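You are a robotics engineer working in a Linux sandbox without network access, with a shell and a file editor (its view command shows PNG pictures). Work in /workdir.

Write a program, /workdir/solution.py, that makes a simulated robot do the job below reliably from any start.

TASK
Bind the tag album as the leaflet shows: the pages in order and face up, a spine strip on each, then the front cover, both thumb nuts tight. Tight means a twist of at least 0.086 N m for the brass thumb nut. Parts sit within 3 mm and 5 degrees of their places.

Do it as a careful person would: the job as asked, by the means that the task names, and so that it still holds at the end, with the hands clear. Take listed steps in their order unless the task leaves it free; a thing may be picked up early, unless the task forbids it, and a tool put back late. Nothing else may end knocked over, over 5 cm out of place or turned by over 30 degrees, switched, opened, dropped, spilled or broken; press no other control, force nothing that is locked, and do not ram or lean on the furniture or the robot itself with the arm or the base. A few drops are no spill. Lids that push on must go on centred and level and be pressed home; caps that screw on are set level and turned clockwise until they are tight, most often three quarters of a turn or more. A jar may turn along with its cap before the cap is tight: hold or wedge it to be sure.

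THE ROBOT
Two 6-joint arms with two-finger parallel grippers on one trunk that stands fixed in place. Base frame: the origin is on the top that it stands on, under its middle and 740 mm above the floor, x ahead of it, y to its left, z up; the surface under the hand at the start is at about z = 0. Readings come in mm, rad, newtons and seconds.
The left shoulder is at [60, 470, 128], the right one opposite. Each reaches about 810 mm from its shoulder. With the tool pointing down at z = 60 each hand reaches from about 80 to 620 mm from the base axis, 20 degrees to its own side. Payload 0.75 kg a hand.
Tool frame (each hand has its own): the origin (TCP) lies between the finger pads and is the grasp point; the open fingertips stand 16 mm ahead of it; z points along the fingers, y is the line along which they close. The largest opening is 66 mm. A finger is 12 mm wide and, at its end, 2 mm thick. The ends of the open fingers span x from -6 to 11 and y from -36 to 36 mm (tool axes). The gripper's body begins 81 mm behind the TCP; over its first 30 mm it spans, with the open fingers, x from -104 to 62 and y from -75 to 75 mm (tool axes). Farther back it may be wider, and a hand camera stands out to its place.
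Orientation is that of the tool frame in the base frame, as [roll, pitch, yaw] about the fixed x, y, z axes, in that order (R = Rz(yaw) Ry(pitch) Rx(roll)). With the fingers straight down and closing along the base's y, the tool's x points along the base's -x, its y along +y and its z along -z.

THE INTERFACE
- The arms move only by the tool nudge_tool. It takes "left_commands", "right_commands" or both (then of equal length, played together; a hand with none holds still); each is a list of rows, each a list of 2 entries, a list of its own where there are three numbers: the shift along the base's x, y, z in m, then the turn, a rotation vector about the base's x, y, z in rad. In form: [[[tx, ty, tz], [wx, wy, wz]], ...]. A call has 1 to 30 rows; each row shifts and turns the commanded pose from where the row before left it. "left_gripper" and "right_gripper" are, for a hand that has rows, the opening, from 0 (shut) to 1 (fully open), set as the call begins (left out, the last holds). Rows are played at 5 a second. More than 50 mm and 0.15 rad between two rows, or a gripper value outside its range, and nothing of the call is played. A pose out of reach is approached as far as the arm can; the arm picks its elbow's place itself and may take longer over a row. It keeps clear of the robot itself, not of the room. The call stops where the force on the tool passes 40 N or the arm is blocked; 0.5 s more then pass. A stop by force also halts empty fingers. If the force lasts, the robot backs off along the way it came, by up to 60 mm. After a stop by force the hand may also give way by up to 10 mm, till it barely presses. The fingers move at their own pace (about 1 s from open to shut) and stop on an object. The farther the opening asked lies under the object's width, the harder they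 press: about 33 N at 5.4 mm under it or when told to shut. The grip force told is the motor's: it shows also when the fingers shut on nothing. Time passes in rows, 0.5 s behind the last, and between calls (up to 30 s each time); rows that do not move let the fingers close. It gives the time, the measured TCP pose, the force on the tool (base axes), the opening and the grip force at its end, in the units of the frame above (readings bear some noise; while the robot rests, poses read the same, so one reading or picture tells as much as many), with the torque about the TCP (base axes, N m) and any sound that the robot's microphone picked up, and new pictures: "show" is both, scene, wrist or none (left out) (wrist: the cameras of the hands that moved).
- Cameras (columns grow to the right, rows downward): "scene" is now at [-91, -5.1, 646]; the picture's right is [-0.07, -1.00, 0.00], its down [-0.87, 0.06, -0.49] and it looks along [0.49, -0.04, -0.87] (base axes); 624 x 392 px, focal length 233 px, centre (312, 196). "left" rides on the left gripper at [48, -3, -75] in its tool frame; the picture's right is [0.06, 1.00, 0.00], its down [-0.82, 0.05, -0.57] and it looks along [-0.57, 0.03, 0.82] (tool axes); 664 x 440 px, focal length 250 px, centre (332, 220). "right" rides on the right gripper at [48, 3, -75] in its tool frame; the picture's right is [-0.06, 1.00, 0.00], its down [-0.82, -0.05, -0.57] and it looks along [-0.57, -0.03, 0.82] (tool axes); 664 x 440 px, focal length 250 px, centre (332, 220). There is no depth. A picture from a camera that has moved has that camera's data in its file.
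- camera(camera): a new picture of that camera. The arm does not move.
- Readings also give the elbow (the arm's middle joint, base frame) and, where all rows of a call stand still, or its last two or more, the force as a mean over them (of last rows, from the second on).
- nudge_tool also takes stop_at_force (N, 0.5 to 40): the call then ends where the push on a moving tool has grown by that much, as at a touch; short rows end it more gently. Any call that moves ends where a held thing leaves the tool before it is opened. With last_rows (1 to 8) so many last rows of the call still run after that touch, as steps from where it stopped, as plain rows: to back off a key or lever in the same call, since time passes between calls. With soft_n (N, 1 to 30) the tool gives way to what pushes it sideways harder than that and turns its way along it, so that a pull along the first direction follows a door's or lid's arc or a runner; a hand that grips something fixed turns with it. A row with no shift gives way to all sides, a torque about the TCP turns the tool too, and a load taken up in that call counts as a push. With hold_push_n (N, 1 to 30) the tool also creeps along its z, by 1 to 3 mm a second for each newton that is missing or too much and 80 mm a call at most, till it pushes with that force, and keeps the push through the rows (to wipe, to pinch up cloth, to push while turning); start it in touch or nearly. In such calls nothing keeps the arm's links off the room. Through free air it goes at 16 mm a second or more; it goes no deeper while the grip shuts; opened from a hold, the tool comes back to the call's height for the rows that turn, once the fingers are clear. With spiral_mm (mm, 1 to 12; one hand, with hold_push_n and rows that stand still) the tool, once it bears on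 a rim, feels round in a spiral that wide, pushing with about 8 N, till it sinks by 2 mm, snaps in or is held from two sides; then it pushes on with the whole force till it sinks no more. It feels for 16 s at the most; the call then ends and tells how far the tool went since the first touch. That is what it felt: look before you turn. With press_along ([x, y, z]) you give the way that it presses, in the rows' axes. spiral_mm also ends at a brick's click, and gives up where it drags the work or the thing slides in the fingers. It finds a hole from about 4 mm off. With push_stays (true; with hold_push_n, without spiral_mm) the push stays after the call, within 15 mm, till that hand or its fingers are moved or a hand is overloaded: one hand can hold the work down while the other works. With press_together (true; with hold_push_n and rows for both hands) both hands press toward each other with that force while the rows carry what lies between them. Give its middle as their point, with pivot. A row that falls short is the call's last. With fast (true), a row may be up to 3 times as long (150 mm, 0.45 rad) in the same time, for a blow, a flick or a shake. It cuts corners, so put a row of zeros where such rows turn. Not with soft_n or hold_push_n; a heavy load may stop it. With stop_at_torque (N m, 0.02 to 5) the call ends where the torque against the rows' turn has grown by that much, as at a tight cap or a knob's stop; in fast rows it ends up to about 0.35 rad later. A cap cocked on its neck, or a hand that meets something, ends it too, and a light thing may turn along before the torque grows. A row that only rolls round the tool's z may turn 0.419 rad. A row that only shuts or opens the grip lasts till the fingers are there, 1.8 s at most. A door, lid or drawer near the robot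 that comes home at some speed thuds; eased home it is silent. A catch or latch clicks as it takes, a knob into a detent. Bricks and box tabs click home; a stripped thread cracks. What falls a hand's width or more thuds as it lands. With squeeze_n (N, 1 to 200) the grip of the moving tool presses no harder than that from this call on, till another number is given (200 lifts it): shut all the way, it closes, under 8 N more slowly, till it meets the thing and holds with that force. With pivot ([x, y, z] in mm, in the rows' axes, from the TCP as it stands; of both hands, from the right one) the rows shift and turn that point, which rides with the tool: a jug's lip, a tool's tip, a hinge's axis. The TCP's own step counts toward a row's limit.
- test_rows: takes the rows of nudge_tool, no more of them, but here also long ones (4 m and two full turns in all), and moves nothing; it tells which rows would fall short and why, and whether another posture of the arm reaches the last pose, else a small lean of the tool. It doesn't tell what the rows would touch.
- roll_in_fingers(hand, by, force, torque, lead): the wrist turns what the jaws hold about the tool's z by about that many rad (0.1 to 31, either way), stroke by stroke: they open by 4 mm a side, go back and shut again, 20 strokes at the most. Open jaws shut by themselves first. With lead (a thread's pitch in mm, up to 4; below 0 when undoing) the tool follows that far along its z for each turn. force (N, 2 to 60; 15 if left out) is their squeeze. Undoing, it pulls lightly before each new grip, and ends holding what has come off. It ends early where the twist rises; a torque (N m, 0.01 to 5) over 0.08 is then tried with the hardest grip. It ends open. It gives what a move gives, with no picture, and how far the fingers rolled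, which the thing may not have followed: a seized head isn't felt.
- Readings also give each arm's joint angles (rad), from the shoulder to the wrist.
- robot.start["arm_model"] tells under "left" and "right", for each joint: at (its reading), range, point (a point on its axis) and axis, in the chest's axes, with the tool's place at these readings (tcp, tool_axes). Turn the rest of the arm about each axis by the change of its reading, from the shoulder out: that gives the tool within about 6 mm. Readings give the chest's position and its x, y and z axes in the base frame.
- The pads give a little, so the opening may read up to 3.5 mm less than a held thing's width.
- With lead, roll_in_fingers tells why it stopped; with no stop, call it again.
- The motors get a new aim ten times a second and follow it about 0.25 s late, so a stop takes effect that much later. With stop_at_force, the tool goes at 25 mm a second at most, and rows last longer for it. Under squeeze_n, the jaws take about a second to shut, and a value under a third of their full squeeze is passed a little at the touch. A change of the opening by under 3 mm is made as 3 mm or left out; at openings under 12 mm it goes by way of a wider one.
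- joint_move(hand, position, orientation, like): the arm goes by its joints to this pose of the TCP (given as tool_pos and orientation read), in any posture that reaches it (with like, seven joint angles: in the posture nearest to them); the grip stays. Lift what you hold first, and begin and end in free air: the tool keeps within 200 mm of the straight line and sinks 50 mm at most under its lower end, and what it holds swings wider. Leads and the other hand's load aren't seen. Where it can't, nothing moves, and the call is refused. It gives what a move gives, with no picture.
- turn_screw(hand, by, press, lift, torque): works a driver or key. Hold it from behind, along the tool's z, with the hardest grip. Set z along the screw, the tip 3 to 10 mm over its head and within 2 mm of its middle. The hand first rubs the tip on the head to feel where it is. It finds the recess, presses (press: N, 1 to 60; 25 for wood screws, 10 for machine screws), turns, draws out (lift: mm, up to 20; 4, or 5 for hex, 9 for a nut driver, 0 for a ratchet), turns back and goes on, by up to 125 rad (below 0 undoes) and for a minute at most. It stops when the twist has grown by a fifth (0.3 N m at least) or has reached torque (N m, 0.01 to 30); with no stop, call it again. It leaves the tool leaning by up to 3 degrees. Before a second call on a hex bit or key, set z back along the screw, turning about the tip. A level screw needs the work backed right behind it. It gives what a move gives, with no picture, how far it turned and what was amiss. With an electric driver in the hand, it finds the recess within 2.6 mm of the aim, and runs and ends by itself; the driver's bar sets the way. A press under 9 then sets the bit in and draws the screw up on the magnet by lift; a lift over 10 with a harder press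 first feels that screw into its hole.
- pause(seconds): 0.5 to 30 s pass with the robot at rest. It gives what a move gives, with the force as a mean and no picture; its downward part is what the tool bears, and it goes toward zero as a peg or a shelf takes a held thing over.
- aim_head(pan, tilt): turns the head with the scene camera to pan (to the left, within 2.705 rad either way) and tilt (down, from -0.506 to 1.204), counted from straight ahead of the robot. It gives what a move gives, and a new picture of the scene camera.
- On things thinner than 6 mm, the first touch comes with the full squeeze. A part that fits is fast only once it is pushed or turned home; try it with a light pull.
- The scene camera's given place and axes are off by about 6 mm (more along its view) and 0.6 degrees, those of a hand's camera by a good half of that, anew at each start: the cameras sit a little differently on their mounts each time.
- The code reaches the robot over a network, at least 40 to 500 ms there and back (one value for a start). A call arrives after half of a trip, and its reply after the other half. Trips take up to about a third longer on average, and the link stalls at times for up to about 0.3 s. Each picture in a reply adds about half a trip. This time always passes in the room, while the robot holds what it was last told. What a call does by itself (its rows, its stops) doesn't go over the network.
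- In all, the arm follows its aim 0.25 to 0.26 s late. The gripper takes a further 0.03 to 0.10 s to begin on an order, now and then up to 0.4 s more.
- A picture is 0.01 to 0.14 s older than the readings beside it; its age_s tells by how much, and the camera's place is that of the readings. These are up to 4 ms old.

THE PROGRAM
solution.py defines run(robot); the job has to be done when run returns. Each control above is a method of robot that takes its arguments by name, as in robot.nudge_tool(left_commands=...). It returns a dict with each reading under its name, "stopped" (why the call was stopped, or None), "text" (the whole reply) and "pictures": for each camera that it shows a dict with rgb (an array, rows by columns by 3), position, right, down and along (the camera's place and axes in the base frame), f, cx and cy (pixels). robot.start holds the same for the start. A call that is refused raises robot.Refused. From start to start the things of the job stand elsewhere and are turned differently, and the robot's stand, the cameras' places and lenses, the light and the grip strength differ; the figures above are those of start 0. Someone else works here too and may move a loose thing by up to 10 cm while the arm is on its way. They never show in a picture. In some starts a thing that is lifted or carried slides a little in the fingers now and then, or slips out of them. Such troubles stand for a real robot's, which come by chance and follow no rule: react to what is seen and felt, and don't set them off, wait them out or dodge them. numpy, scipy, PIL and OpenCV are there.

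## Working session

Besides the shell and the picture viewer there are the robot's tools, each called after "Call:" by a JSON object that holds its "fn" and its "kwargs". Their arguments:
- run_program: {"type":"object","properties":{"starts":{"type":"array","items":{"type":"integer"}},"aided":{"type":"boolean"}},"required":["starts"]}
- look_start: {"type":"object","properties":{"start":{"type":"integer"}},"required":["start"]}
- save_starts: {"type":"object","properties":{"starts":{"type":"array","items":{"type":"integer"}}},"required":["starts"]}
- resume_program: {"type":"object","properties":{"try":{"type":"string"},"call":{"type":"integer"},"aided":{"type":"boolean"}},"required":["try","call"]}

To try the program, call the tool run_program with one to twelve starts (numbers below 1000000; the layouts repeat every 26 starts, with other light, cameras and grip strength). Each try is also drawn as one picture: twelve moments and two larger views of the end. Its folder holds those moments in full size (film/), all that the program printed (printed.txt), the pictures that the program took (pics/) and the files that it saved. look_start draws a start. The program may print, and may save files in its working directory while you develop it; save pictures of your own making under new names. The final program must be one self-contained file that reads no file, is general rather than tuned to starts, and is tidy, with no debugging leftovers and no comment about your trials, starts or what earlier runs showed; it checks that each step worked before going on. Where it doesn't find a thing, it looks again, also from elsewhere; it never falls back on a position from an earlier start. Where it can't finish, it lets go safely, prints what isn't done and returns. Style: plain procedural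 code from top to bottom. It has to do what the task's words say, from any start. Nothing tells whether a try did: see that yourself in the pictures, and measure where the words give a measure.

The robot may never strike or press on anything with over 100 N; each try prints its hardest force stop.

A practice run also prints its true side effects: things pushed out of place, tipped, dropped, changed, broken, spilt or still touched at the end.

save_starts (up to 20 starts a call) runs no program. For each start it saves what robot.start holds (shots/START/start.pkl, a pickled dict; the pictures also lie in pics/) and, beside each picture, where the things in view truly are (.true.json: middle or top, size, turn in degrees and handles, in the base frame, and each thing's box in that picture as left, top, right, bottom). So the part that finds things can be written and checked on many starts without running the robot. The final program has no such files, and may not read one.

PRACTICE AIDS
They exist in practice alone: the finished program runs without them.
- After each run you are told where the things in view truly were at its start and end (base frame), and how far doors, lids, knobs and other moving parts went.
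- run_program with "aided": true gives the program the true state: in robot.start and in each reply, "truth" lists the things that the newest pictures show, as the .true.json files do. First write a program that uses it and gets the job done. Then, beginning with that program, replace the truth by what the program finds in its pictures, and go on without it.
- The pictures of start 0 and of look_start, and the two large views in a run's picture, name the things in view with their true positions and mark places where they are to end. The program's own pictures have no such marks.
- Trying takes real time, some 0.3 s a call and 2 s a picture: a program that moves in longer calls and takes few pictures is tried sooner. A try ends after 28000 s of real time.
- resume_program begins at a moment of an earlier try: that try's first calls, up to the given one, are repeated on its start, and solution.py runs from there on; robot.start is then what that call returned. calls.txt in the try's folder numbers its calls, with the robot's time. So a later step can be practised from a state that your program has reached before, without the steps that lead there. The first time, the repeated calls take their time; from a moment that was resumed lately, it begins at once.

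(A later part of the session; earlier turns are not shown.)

Call:
{"fn": "run_program", "kwargs": {"starts": [0], "aided": true}}

```text
start 0: the program ran to its end; ended at 36 s after 16 calls; force stops 0; side effects: none; picture: runs/004_start0/film.png
truly, at the start (base frame, mm): album back with two posts middle [374.0, -112.0, 23.0], turned 113.0 degrees; black spine strip middle [282.0, -450.0, 16.0], turned -90.0 degrees; teal tag page middle [373.0, 73.0, 17.0], turned -100.0 degrees; black spine strip middle [324.0, -450.0, 16.0], turned -90.0 degrees; cream tag page middle [316.0, 246.0, 17.0], turned -100.0 degrees; black spine strip middle [366.0, -450.0, 16.0], turned -90.0 degrees; red tag page middle [400.0, 231.0, 17.0], turned -100.0 degrees; black spine strip middle [408.0, -450.0, 16.0], turned -90.0 degrees; blue tag page middle [288.0, 88.0, 17.0], turned -100.0 degrees; album front cover middle [388.0, -290.0, 16.0], turned -90.0 degrees; brass thumb nut middle [297.0, -258.0, 13.0], turned -90.0 degrees; brass thumb nut middle [297.0, -322.0, 13.0], turned -90.0 degrees; album parts board middle [345.0, -370.0, 7.0], turned -90.0 degrees; tag page board middle [344.0, 159.0, 7.0], turned -100.0 degrees; tag album leaflet middle [610.0, -159.0, 133.0], turned -92.0 degrees; napkin middle [300.0, -653.0, 20.0], its own corners [[291.0, -565.0, 1.0], [277.0, -635.0, 6.0], [290.0, -757.0, 1.0], [381.0, -594.0, 1.0]], 24% lying open
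truly, at the end (base frame, mm): album back with two posts middle [374.0, -112.0, 23.0], turned 113.0 degrees; black spine strip middle [282.0, -450.0, 16.0], turned -90.0 degrees; teal tag page middle [373.0, 73.0, 17.0], turned -100.0 degrees; black spine strip middle [324.0, -450.0, 16.0], turned -90.0 degrees; cream tag page middle [316.0, 246.0, 17.0], turned -100.0 degrees; black spine strip middle [366.0, -450.0, 16.0], turned -90.0 degrees; red tag page middle [400.0, 231.0, 17.0], turned -100.0 degrees; black spine strip middle [408.0, -450.0, 16.0], turned -90.0 degrees; blue tag page middle [288.0, 88.0, 17.0], turned -100.0 degrees; album front cover middle [388.0, -290.0, 16.0], turned -90.0 degrees; brass thumb nut middle [297.0, -258.0, 13.0], turned -90.0 degrees; brass thumb nut middle [297.0, -322.0, 13.0], turned -90.0 degrees; album parts board middle [345.0, -370.0, 7.0], turned -90.0 degrees; tag page board middle [344.0, 159.0, 7.0], turned -100.0 degrees; napkin middle [300.0, -653.0, 20.0], its own corners [[291.0, -565.0, 1.0], [277.0, -635.0, 6.0], [290.0, -757.0, 1.0], [381.0, -594.0, 1.0]], 24% lying open; red ribbon reel middle [625.0, -550.0, 12.0], turned -90.0 degrees
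6.2] [ 0.72  0.28 -0.12] [4.0, -5.9, -1.4] None 35.9
[{'name': 'album back with two posts', 'centre': [374.0, -112.0, 23.0], 'size': [130.0, 54.0, 45.0], 'yaw': 113.0, 'tilt': 0, 'foot_top_z': [0.0, 45.0]}, {'name': 'black spine strip', 'centre': [282.0, -450.0, 16.0], 'size': [112.0, 16.0, 3.0], 'yaw': -90.0, 'tilt': 0, 'foot_top_z': [14.0, 17.0]}, {'name': 'teal tag page', 'centre': [373.0, 73.0, 17.0], 'size': [130.0, 54.0, 6.0], 'yaw': -100.0, 'tilt': 0, 'foot_top_z': [14.0, 20.0]}, {'name': 'black spine strip', 'centre': [324.0, -450.0, 16.0], 'size': [112.0, 16.0, 3.0], 'yaw': -90.0, 'tilt': 0, 'foot_top_z': [14.0, 17.0]}, {'name': 'cream tag page', 'centre': [316.0, 246.0, 17.0], 'size': [130.0, 54.0, 6.0], 'yaw': -100.0, 'tilt': 0, 'foot_top_z': [14.0, 20.0]}, {'name': 'black spine strip', 'centre': [366.0, -450.0, 16.0], 'size': [112.0, 16.0, 3.0], 'yaw': -90.0, 'tilt': 0, 'foot_top_z': [14.0, 17.0]}, {'name': 'red tag page', 'centre': [400.0, 231.0, 17.0], 'size': [130.0, 54.0, 6.0], 'yaw': -100.0, 'tilt': 0, 'foot_top_z': [14.0, 20.0]}, {'name': 'black spine strip', 'centre': [408.0, -450.0, 16.0], 'size': [112.0, 16.0, 3.0], 'yaw': -90.0, 'tilt': 0, 'foot_top_z': [14.0, 17.0]}, {'name': 'blue tag page', 'centre': [288.0, 88.0, 17.0], 'size': [130.0, 54.0, 6.0], 'yaw': -100.0, 'tilt': 0, 'foot_top_z': [14.0, 20.0]}, {'name': 'album front cover', 'centre': [388.0, -290.0, 16.0], 'size': [130.0, 54.0, 4.0], 'yaw': -90.0, 'tilt': 0, 'foot_top_z': [14.0, 18.0]}, {'name': 'brass thumb nut', 'centre': [297.0, -258.0, 13.0], 'size': [25.0, 25.0, 13.0], 'yaw': -90.0, 'tilt': 0, 'foot_top_z': [6.0, 19.0]}, {'name': 'brass thumb nut', 'centre': [297.0, -322.0, 13.0], 'size': [25.0, 25.0, 13.0], 'yaw': -90.0, 'tilt': 0, 'foot_top_z': [6.0, 19.0]}, {'name': 'album parts board',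 'centre': [345.0, -370.0, 7.0], 'size': [310.0, 180.0, 14.0], 'yaw': -90.0, 'tilt': 0, 'foot_top_z': [0.0, 14.0]}, {'name': 'tag page board', 'centre': [344.0, 159.0, 7.0], 'size': [310.0, 180.0, 14.0], 'yaw': -100.0, 'tilt': 0, 'foot_top_z': [0.0, 14.0]}, {'name': 'napkin', 'centre': [300.0, -653.0, 20.0], 'corners': [[236.0, -577.0, 1.0], [290.0, -757.0, 1.0], [364.0, -713.0, 1.0], [381.0, -594.0, 1.0]], 'top_z': 64.0, 'own_corners': [[291.0, -565.0, 1.0], [277.0, -635.0, 6.0], [290.0, -757.0, 1.0], [381.0, -594.0, 1.0]], 'lies_open': 0.24}, {'name': 'red ribbon reel', 'centre': [625.0, -550.0, 12.0], 'size': [76.0, 76.0, 24.0], 'yaw': -90.0, 'tilt': 0, 'foot_top_z': [0.0, 24.0]}]
```

```bash
cd /workdir; ls -R runs/004_start0 | head -80; cut -c1-250 runs/004_start0/printed.txt; cat runs/004_start0/calls.txt | cut -c1-200
```

```text
runs/004_start0:
calls.txt
film
film.png
pics
printed.txt
solution.py

runs/004_start0/film:
00_0s.png
01_5s.png
02_5s.png
03_11s.png
04_11s.png
05_18s.png
06_18s.png
07_25s.png
08_25s.png
09_31s.png
10_31s.png
11_36s.png

runs/004_start0/pics:
000_left.json
000_left.png
000_right.json
000_right.png
000_scene.json
000_scene.png
001_left.json
001_left.png
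002_right.json
002_right.png
004_right.json
004_right.png
005_right.json
005_right.png
006_right.json
006_right.png
008_right.json
008_right.png
009_right.json
009_right.png
010_right.json
010_right.png
012_right.json
012_right.png
013_right.json
013_right.png
014_right.json
014_right.png
016_right.json
016_right.png
017_left.json
017_left.png
018_left.json
018_left.png
020_left.json
020_left.png
021_left.json
021_left.png
[{'name': 'album back with two posts', 'centre': [374.0, -112.0, 23.0], 'size': [130.0, 54.0, 45.0], 'yaw': 113.0, 'tilt': 0, 'foot_top_z': [0.0, 45.0]}, {'name': 'black spine strip', 'centre': [282.0, -450.0, 16.0], 'size': [112.0, 16.0, 3.0], 'yaw'
left [300, 250, 200] -> [299.1 249.9 206.1] err [-0.9 -0.1  6.1] [-0.21  0.11  0.21] [3.8, -3.2, 1.7] None 2.9
right [380, -260, 220] -> [ 379.9 -260.9  218.8] err [-0.1 -0.9 -1.2] [-0.64  0.22  0.05] [3.2, 2.5, 1.9] None 5.4
time_s: 5.4
left_tool_pos: [298.9, 250.2, 205.9]
left_orientation: [-3.138, -0.004, -3.138]
left_ft_force: [3.1, -4.3, 1.9]
left_mean force: [3.44, -3.69, 1.61]
left_moment: [0.06, 0.05, 0.03]
left_grip_width: 66.0
left_finger_force: 0.1
left_joint angles: [0.742, -0.112, 0.0, 1.773, 0.005, 1.482, 0.744]
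left_elbow: [78.9, 453.2, 432.9]
right_tool_pos: [379.9, -260.9, 218.8]
right_orientation: [-3.128, 0.607, -3.133]
right_ft_force: [3.2, 2.5, 1.9]
right_mean force: [3.15, 2.91, 1.37]
right_moment: [-0.03, 0.07, 0.05]
right_grip_width: 66.0
right_finger_force: 0.1
right_joint angles: [0.798, -0.197, 0.0, 1.939, -0.508, 1.019, 0.979]
right_elbow: [59.9, -469.9, 434.0]
right joints allow a turn about the tool's z of: [1.92, -4.014]
chest position: [0.1, -0.0, 128.0]
chest axes: [[1.0, 0.0, 0.0], [0.0, 1.0, 0.0], [0.0, 0.0, 1.0]]
head pan, tilt: [-0.073, 1.054]
right [440, -260, 200] -> [ 436.  -259.6  198.3] err [-4.   0.4 -1.7] [ 0.26 -0.01  0.09] [-5.2, -1.9, -1.6] None 7.3
right [440, -160, 200] -> [ 441.3 -161.8  198. ] err [ 1.3 -1.8 -2. ] [-0.22  0.11  0.17] [-4.1, -4.6, -2.3] None 9.3
right [440, -60, 200] -> [441.5 -60.  198.9] err [ 1.5  0.  -1.1] [-0.4  -0.01  0.21] [-3.8, -6.2, -2.0] None 11.4
right [410, -160, 120] -> [ 407.9 -156.4  119.5] err [-2.1  3.6 -0.5] [-0.4  -0.01  0.21] [2.6, 5.9, -0.4] None 13.6
right [400, -112, 90] -> [ 398.7 -115.8   93.4] err [-1.3 -3.8  3.4] [-0.03 -0.52 -1.41] [-4.9, -4.9, 0.1] None 16.1
right [400, -112, 70] -> [ 401.5 -109.1   72.5] err [1.5 2.9 2.5] [0.62 0.39 0.07] [-1.8, -2.2, 1.3] None 18.2
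right [400, -290, 90] -> [ 401.7 -289.9   85.5] err [ 1.7  0.1 -4.5] [-0.49  0.52  0.09] [4.4, 1.8, 0.1] None 20.8
right [400, -290, 50] -> [ 399.8 -290.9   59.3] err [-0.2 -0.9  9.3] [ 0.44 -1.09  0.1 ] [1.2, 0.5, 3.3] None 22.5
right [310, -290, 50] -> [ 311.7 -292.6   47.8] err [ 1.7 -2.6 -2.2] [-0.49  0.46 -0.2 ] [3.8, 2.0, -1.2] None 24.5
right [340, -450, 60] -> [ 336.5 -446.1   59. ] err [-3.5  3.9 -1. ] [0.49 0.11 0.09] [4.6, 1.2, -0.4] None 27.0
left [400, 231, 60] -> [394.9 232.5  59.3] err [-5.1  1.5 -0.7] [-0.39  0.59 -0.12] [-4.8, 2.9, 0.1] None 29.5
left [320, 246, 60] -> [327.7 245.9  58.8] err [ 7.7 -0.1 -1.2] [ 0.03 -0.01  0.11] [3.0, -2.7, -0.8] None 31.3
left [380, 73, 60] -> [378.2  77.7  59.3] err [-1.8  4.7 -0.7] [ 0.16 -0.26 -0.29] [-4.4, 6.2, 0.2] None 34.0
left [300, 88, 60] -> [301.7  83.8  53.8] err [ 1.7 -4.2 -6.2] [ 0.72  0.28 -0.12] [4.0, -5.9, -1.4] None 35.9
[{'name': 'album back with two posts', 'centre': [374.0, -112.0, 23.0], 'size': [130.0, 54.0, 45.0], 'yaw': 113.0, 'tilt': 0, 'foot_top_z': [0.0, 45.0]}, {'name': 'black spine strip', 'centre': [282.0, -450.0, 16.0], 'size': [112.0, 16.0, 3.0], 'yaw'
1 2.9 s nudge_tool
2 5.4 s nudge_tool
3 7.3 s nudge_tool
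4 9.3 s nudge_tool
5 11.4 s nudge_tool
6 13.6 s nudge_tool
7 16.1 s nudge_tool
8 18.2 s nudge_tool
9 20.8 s nudge_tool
10 22.5 s nudge_tool
11 24.5 s nudge_tool
12 27.0 s nudge_tool
13 29.5 s nudge_tool
14 31.3 s nudge_tool
15 34.0 s nudge_tool
16 35.9 s nudge_tool
```

View /workdir/runs/004_start0/film.png

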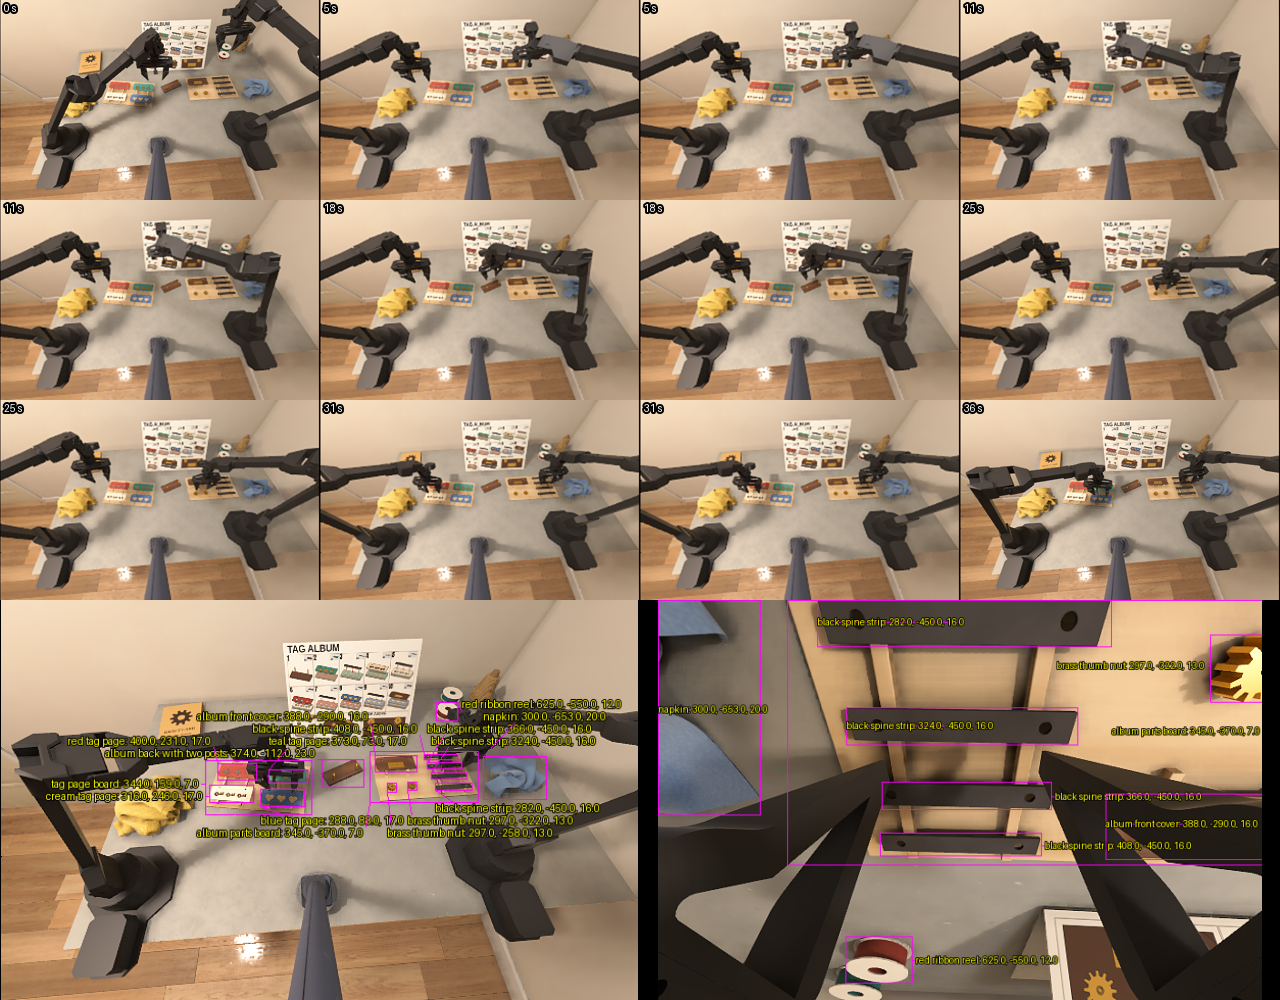

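```bash
cd /workdir; cat > mont.py <<'E'
import sys
from PIL import Image, ImageDraw
def mont(files,out,cols=2,scale=1.0,rot=0,crop=None):
    ims=[Image.open(f).convert('RGB') for f in files]
    if crop: ims=[i.crop(crop) for i in ims]
    ims=[i.rotate(rot) for i in ims]
    ims=[i.resize((int(i.width*scale),int(i.height*scale)),Image.LANCZOS) for i in ims]
    w=max(i.width for i in ims);h=max(i.height for i in ims)
    W=Image.new('RGB',(w*cols,h*((len(ims)+cols-1)//cols)))
    for k,i in enumerate(ims):
        ImageDraw.Draw(i).text((3,3),files[k].split('/')[-1],fill=(0,255,0))
        W.paste(i,(w*(k%cols),h*(k//cols)))
    W.save(out)
if __name__=='__main__':
    import argparse
    a=argparse.ArgumentParser();a.add_argument('f',nargs='+');a.add_argument('-o',default='pics/m.png');a.add_argument('-c',type=int,default=2);a.add_argument('-s',type=float,default=1);a.add_argument('-r',type=int,default=0);a.add_argument('--crop',default=None)
    a=a.parse_args();mont(a.f,a.o,a.c,a.s,a.r,tuple(map(int,a.crop.split(','))) if a.crop else None)
E
P=runs/004_start0/pics; python3 mont.py $P/00{4,5,6,8}_right.png -r 180 -s 1.5 -o pics/m.png;  python3 mont.py $P/{009,010,012,013,014,016}_right.png  -s 1.3 -o pics/m2.png; python3 mont.py $P/{017,018,020,021}_left.png  -s 1.3 -o pics/m3.png
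```

```text
(no output)
```

View /workdir/pics/m.png

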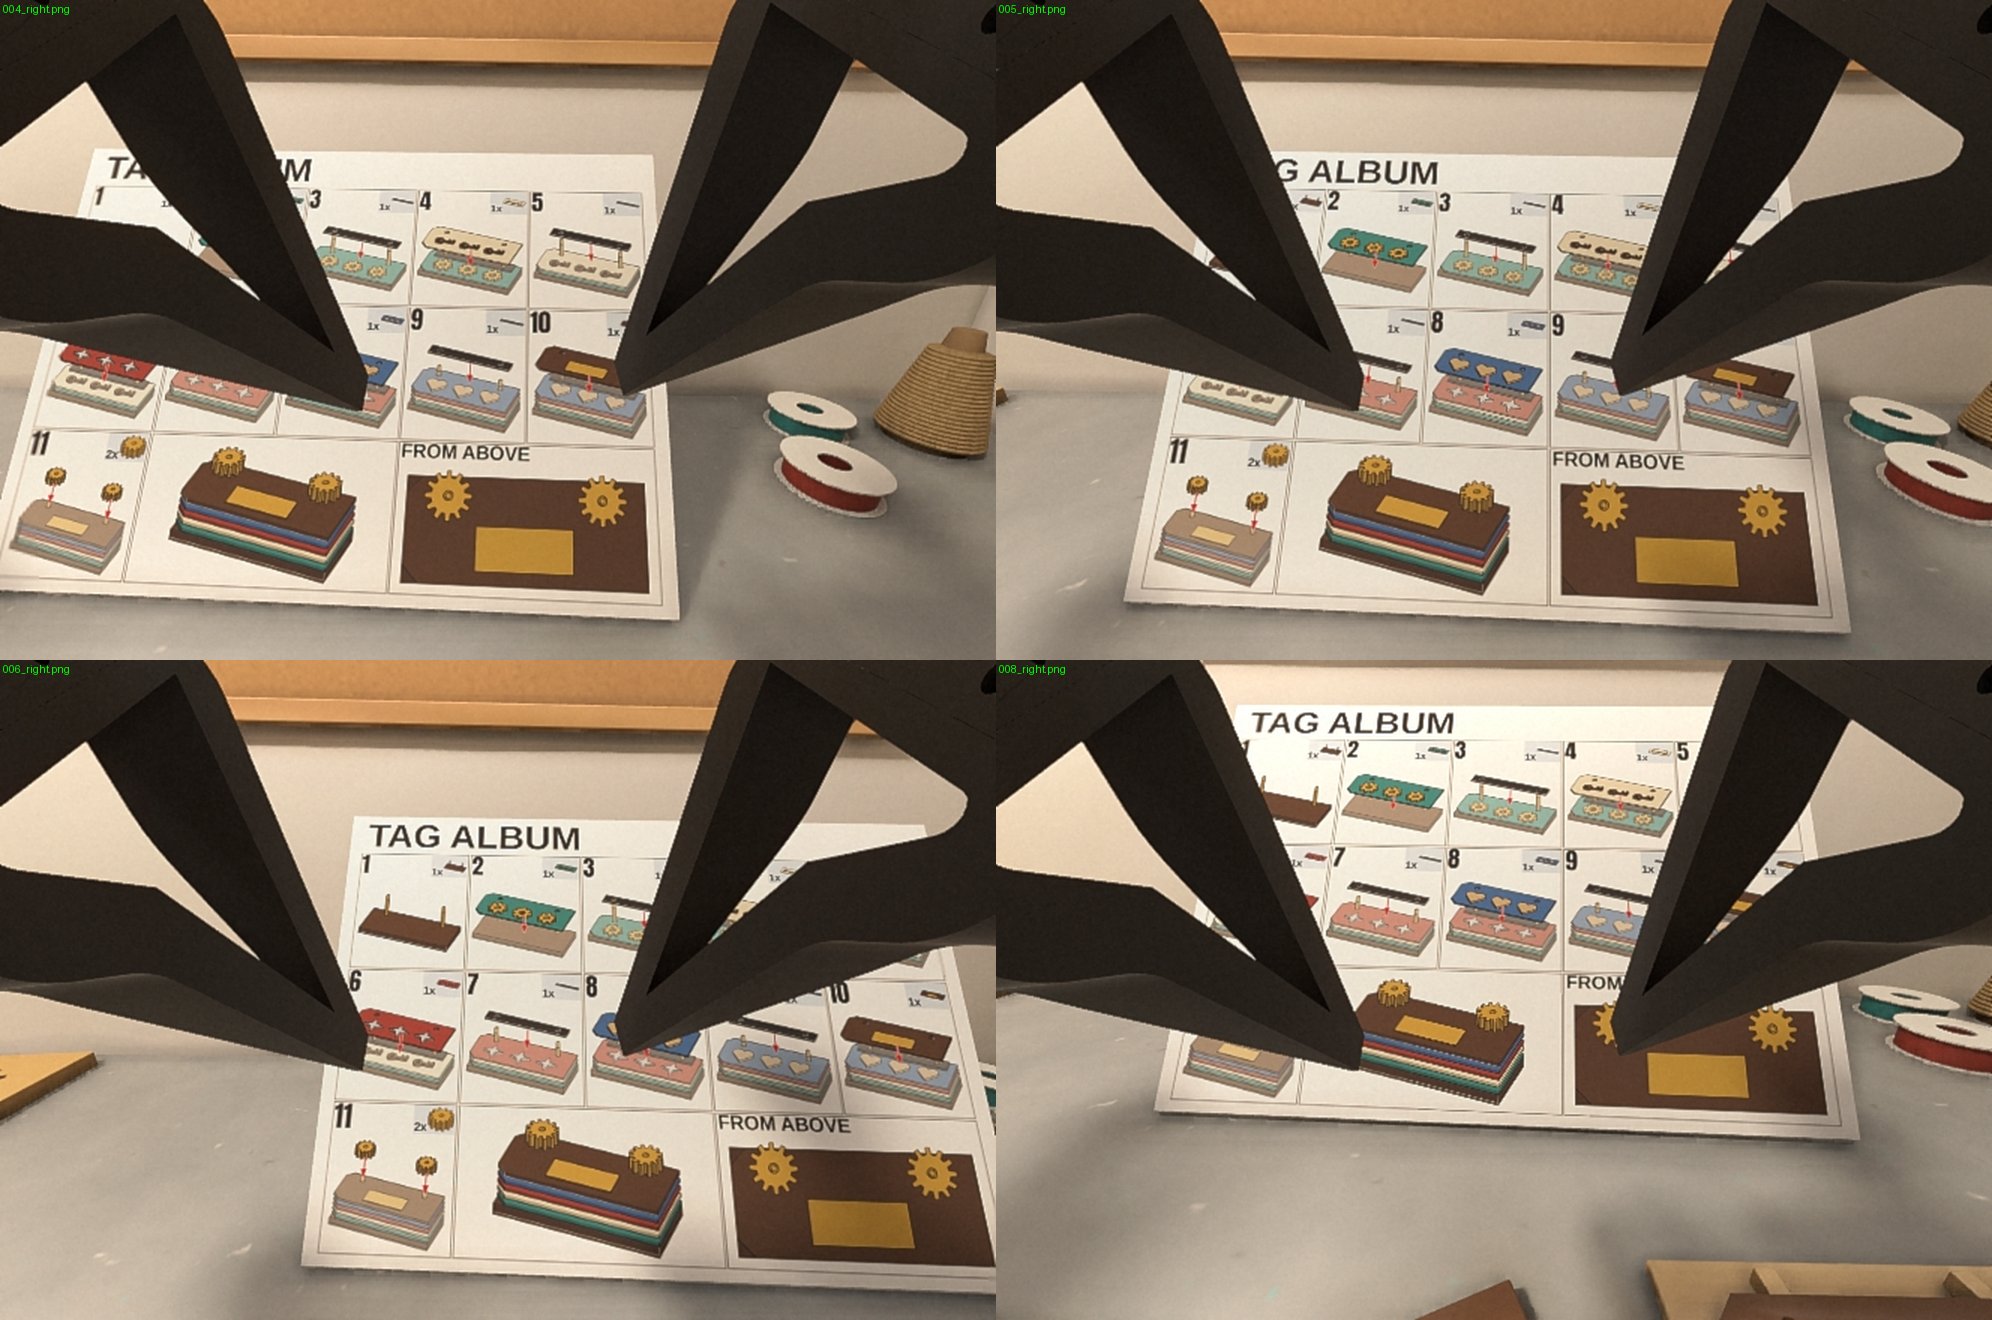

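View /workdir/pics/m2.png

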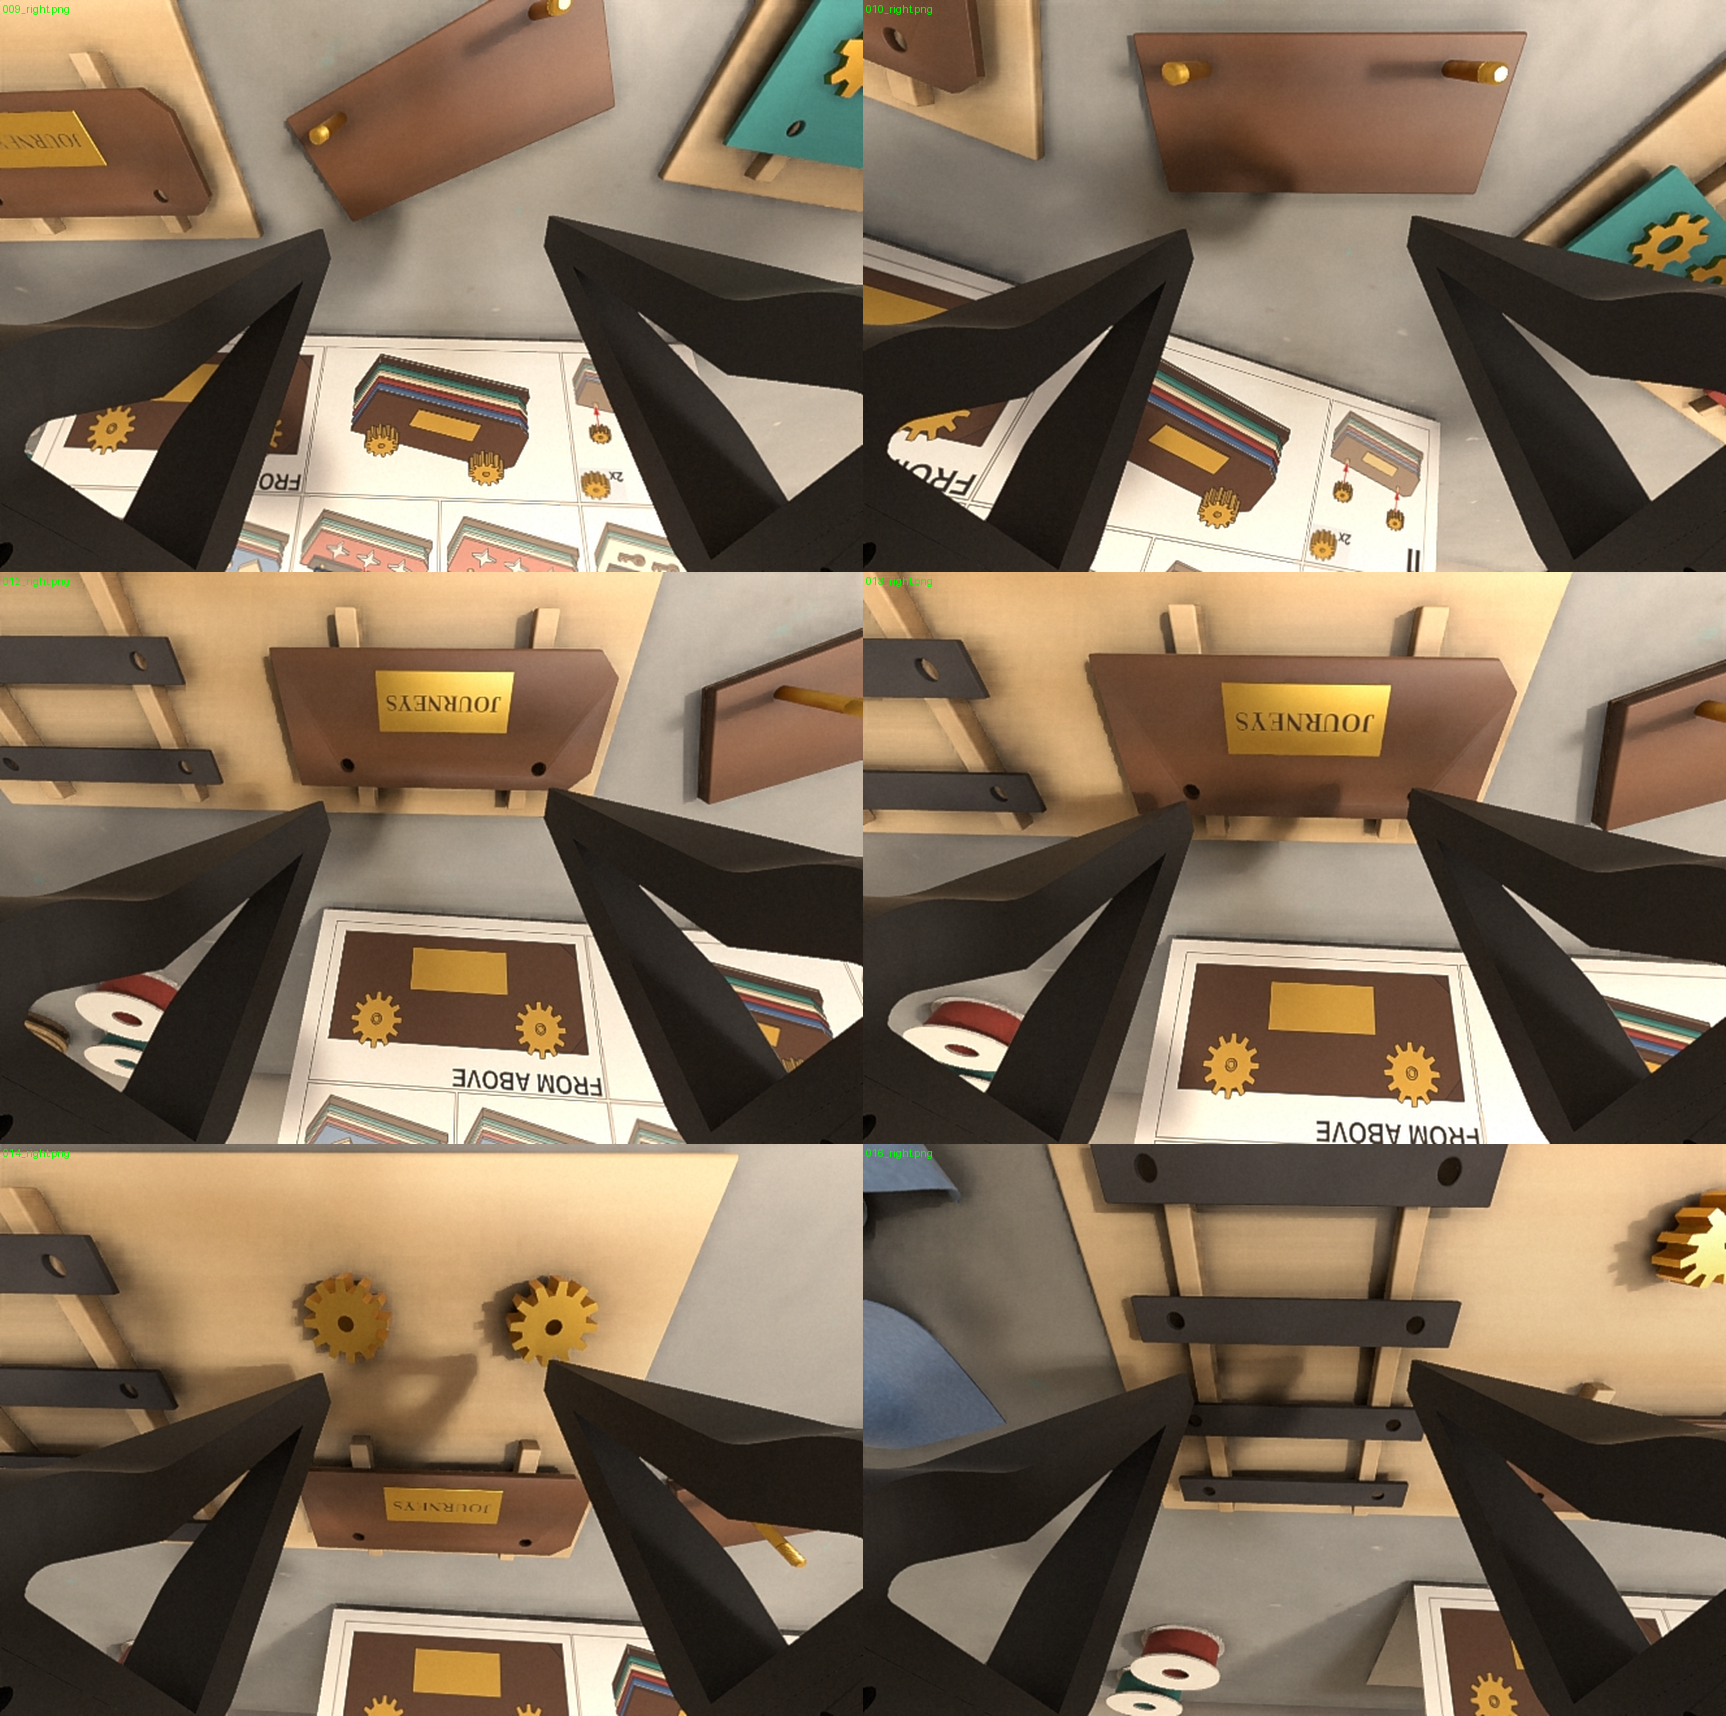

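View /workdir/pics/m3.png

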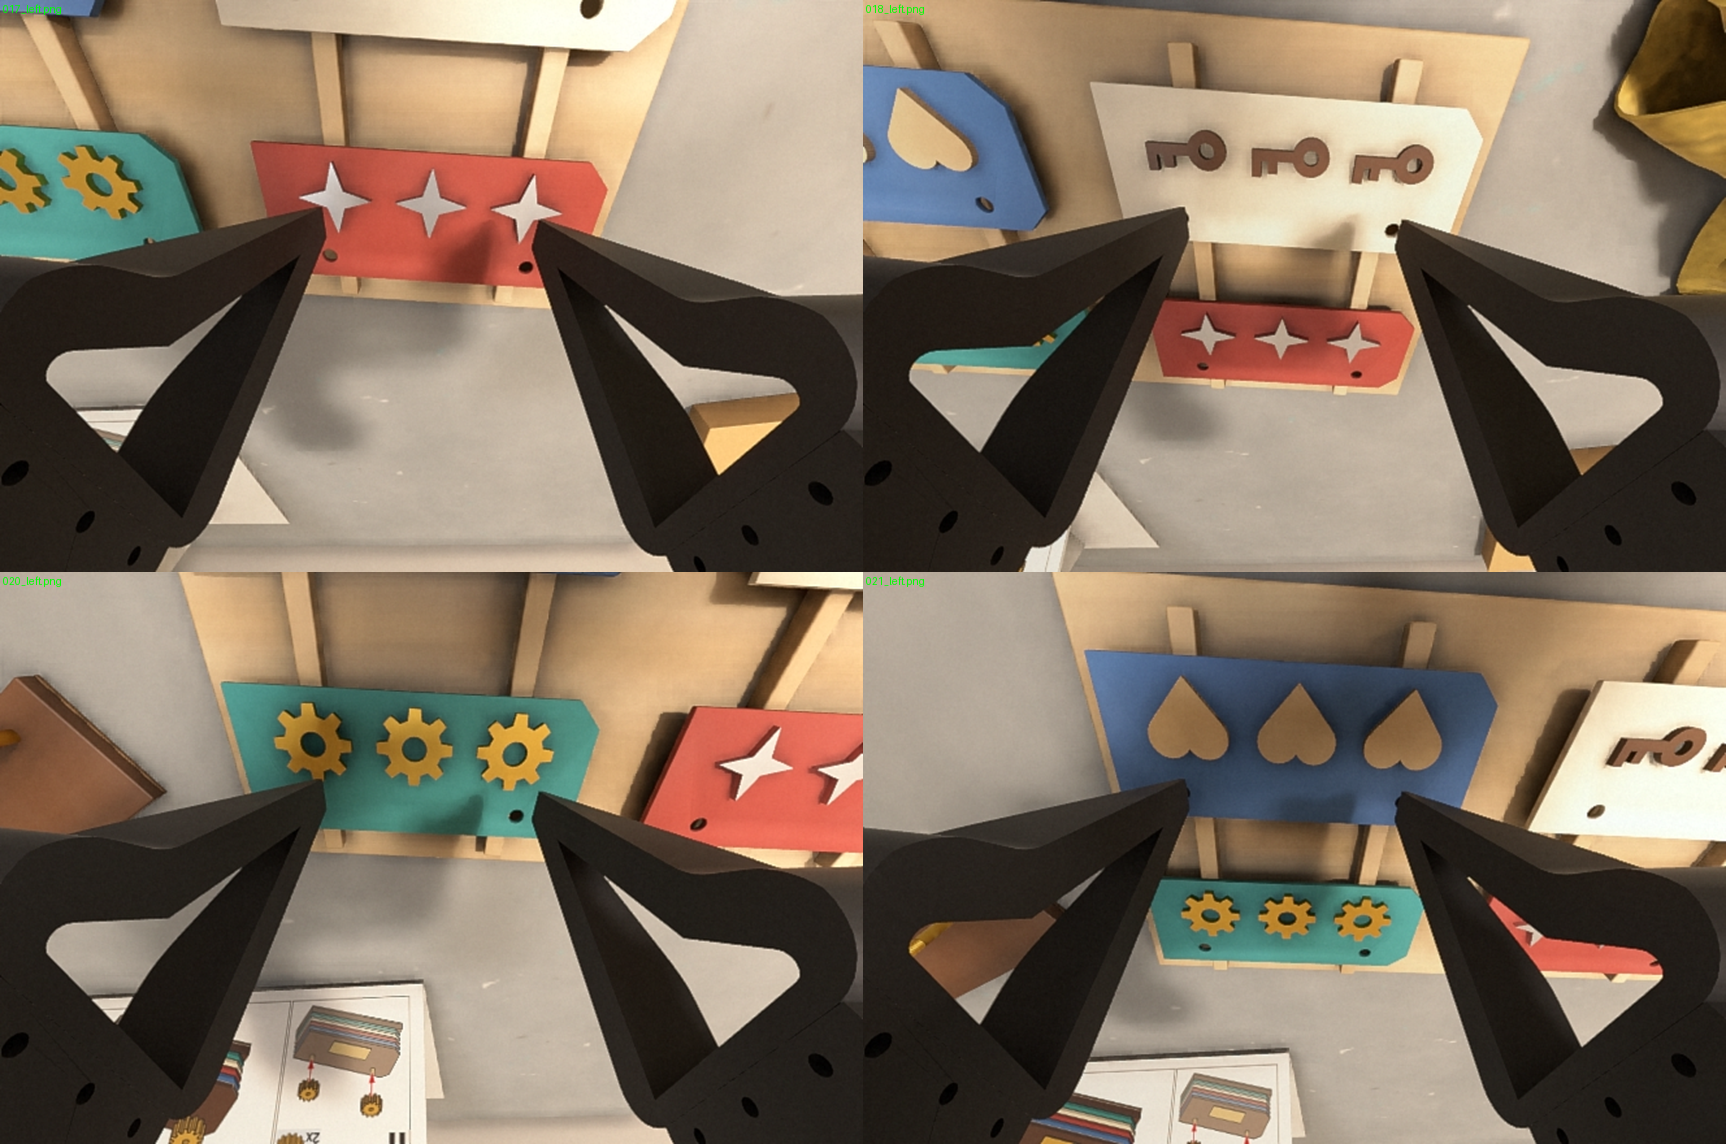

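```bash
cd /workdir; cat > lf.py <<'E'
import json,pickle,numpy as np,cv2
tiles=[]
for s in range(26):
    st=pickle.load(open(f'shots/{s}/start.pkl','rb'))
    t=[x for x in json.load(open(f'shots/{s}/pics/000_scene.true.json'))['things'] if 'leaflet' in x['name']]
    im=st['pictures']['scene']['rgb']
    if t:
        l,u,r,b=t[0]['box']
    else: l,u,r,b=180,20,340,150
    c=im[max(u,0):b,max(l,0):r]
    tiles.append(cv2.resize(c,(320,240),interpolation=cv2.INTER_CUBIC))
while len(tiles)<30: tiles.append(tiles[0]*0)
cv2.imwrite('pics/m.png',np.vstack([np.hstack(tiles[i*6:i*6+6]) for i in range(5)])[...,::-1])
P='runs/004_start0/pics/'
def crop(f,l,u,r,b,s): return cv2.resize(cv2.imread(P+f)[u:b,l:r],None,fx=s,fy=s,interpolation=cv2.INTER_CUBIC)
a=[crop('010_right.png',430,30,520,90,7),crop('014_right.png',500,290,640,350,4.5),crop('014_right.png',380,90,470,180,7),crop('016_right.png',210,100,300,160,7)]
H=max(x.shape[0] for x in a)
a=[cv2.copyMakeBorder(x,0,H-x.shape[0],0,640-x.shape[1],0) for x in a]
cv2.imwrite('pics/m2.png',np.vstack([np.hstack(a[:2]),np.hstack(a[2:])]))
E
python3 lf.py
```

```text
(no output)
```

View /workdir/pics/m.png

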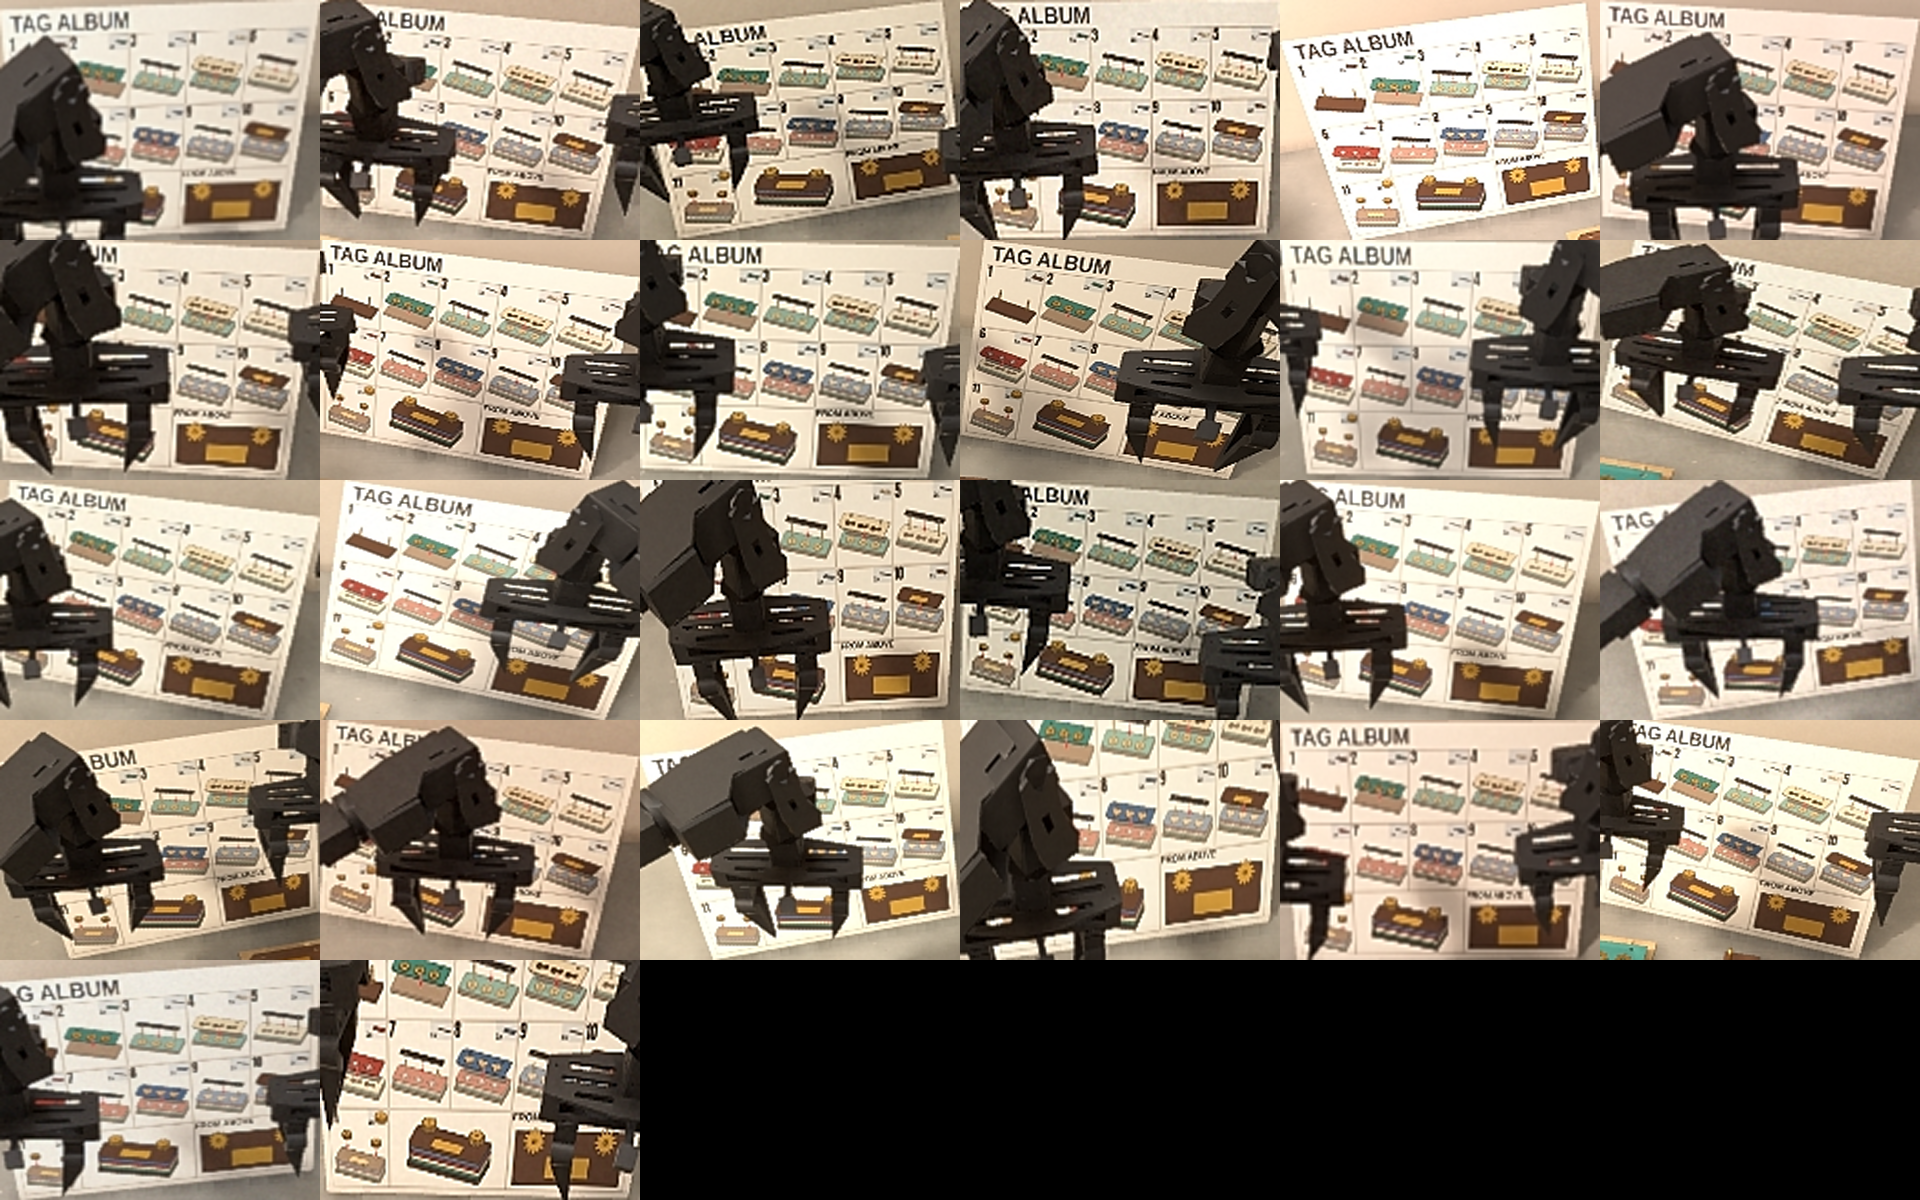

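View /workdir/pics/m2.png

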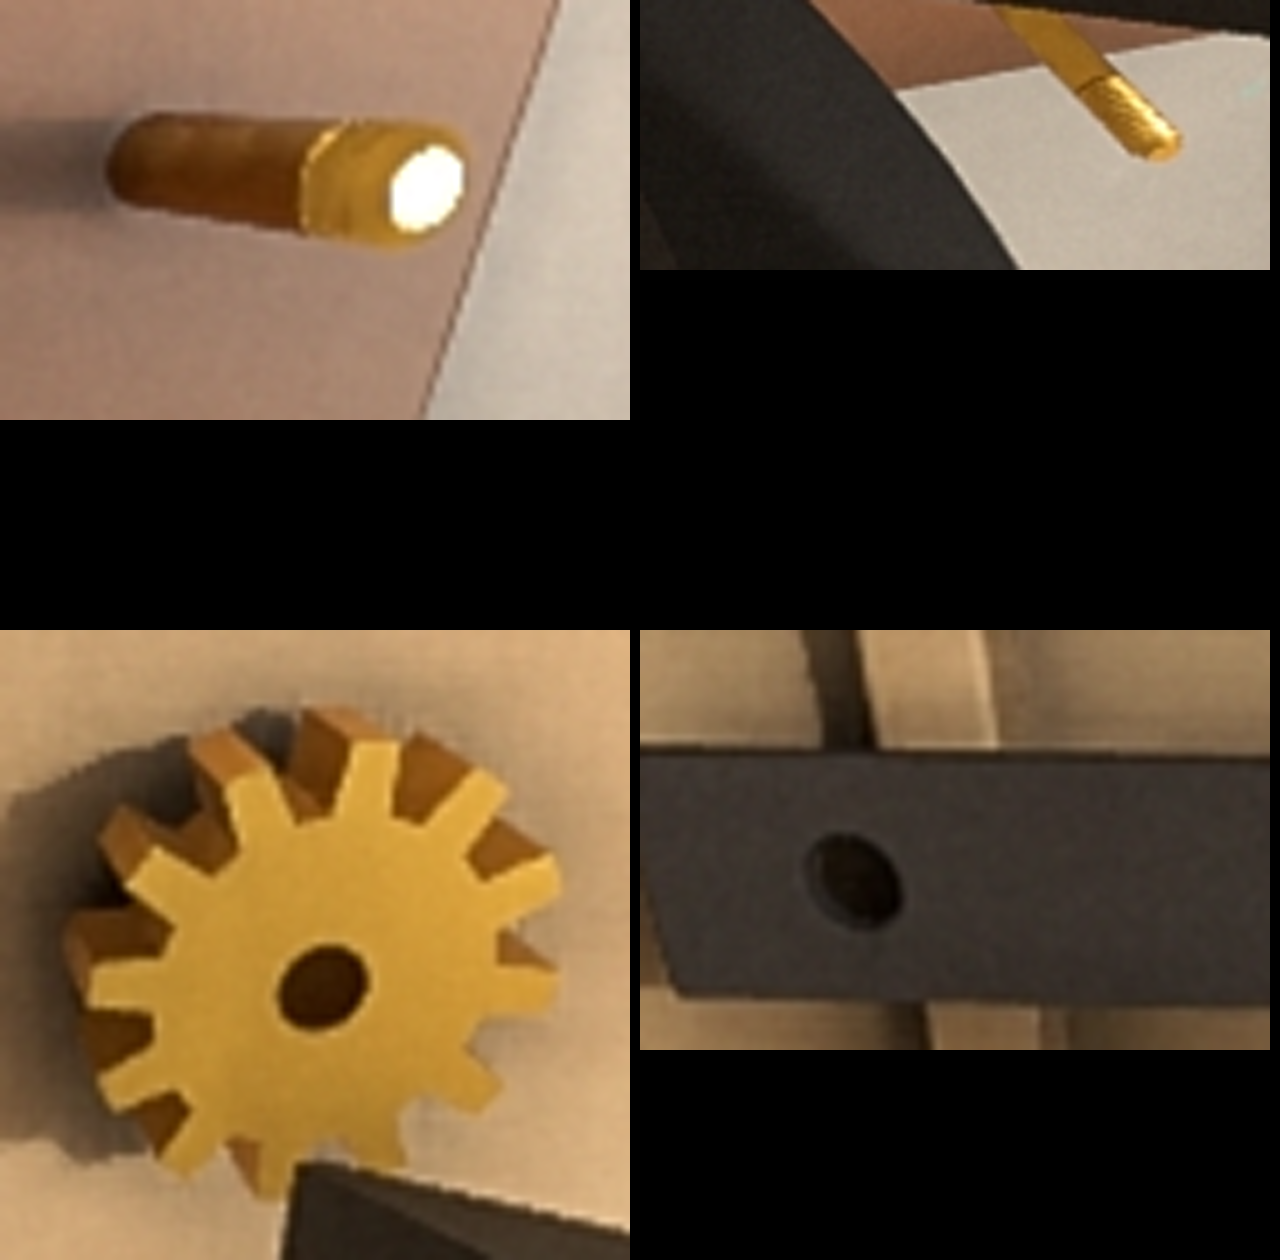

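```bash
cd /workdir; cat > rect.py <<'E'
import numpy as np,cv2
P='runs/004_start0/pics/'
def rect(f,corners,L,W,s=6):
    im=cv2.imread(P+f)
    src=np.float32(corners); m=8
    dst=np.float32([[m,m],[m+L,m],[m+L,m+W],[m,m+W]])*s
    H=cv2.getPerspectiveTransform(src,dst)
    o=cv2.warpPerspective(im,H,(146*s,70*s),flags=cv2.INTER_CUBIC)
    for x in range(0,L+1,5): cv2.line(o,((x+m)*s,0),((x+m)*s,14 if x%10==0 else 7),(0,255,0),1)
    for x in range(0,W+1,5): cv2.line(o,(0,(x+m)*s),(14 if x%10==0 else 7,(x+m)*s),(0,255,0),1)
    return o
k=1/1.3
def c(pts,ox,oy): return [((x-ox)*k,(y-oy)*k) for x,y in pts]
a=[rect('018_left.png',c([(1152,299),(1419,312),(1400,389),(1165,378)],863,0),130,54),
rect('012_right.png',c([(274,648),(625,650),(586,789),(304,785)],0,572),130,54),
rect('021_left.png',c([(1145,876),(1428,887),(1408,967),(1166,958)],863,572),130,54),
rect('010_right.png',c([(1135,34),(1526,32),(1475,194),(1169,192)],863,0),130,54),
rect('016_right.png',c([(1133,1296),(1461,1301),(1451,1347),(1141,1342)],863,1144),112,16),
rect('021_left.png',c([(1086,650),(1507,675),(1457,831),(1125,816)],863,572),130,54)]
cv2.imwrite('pics/m.png',np.vstack([np.hstack(a[i:i+2]) for i in (0,2,4)]))
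E
python3 rect.py
```

```text
(no output)
```

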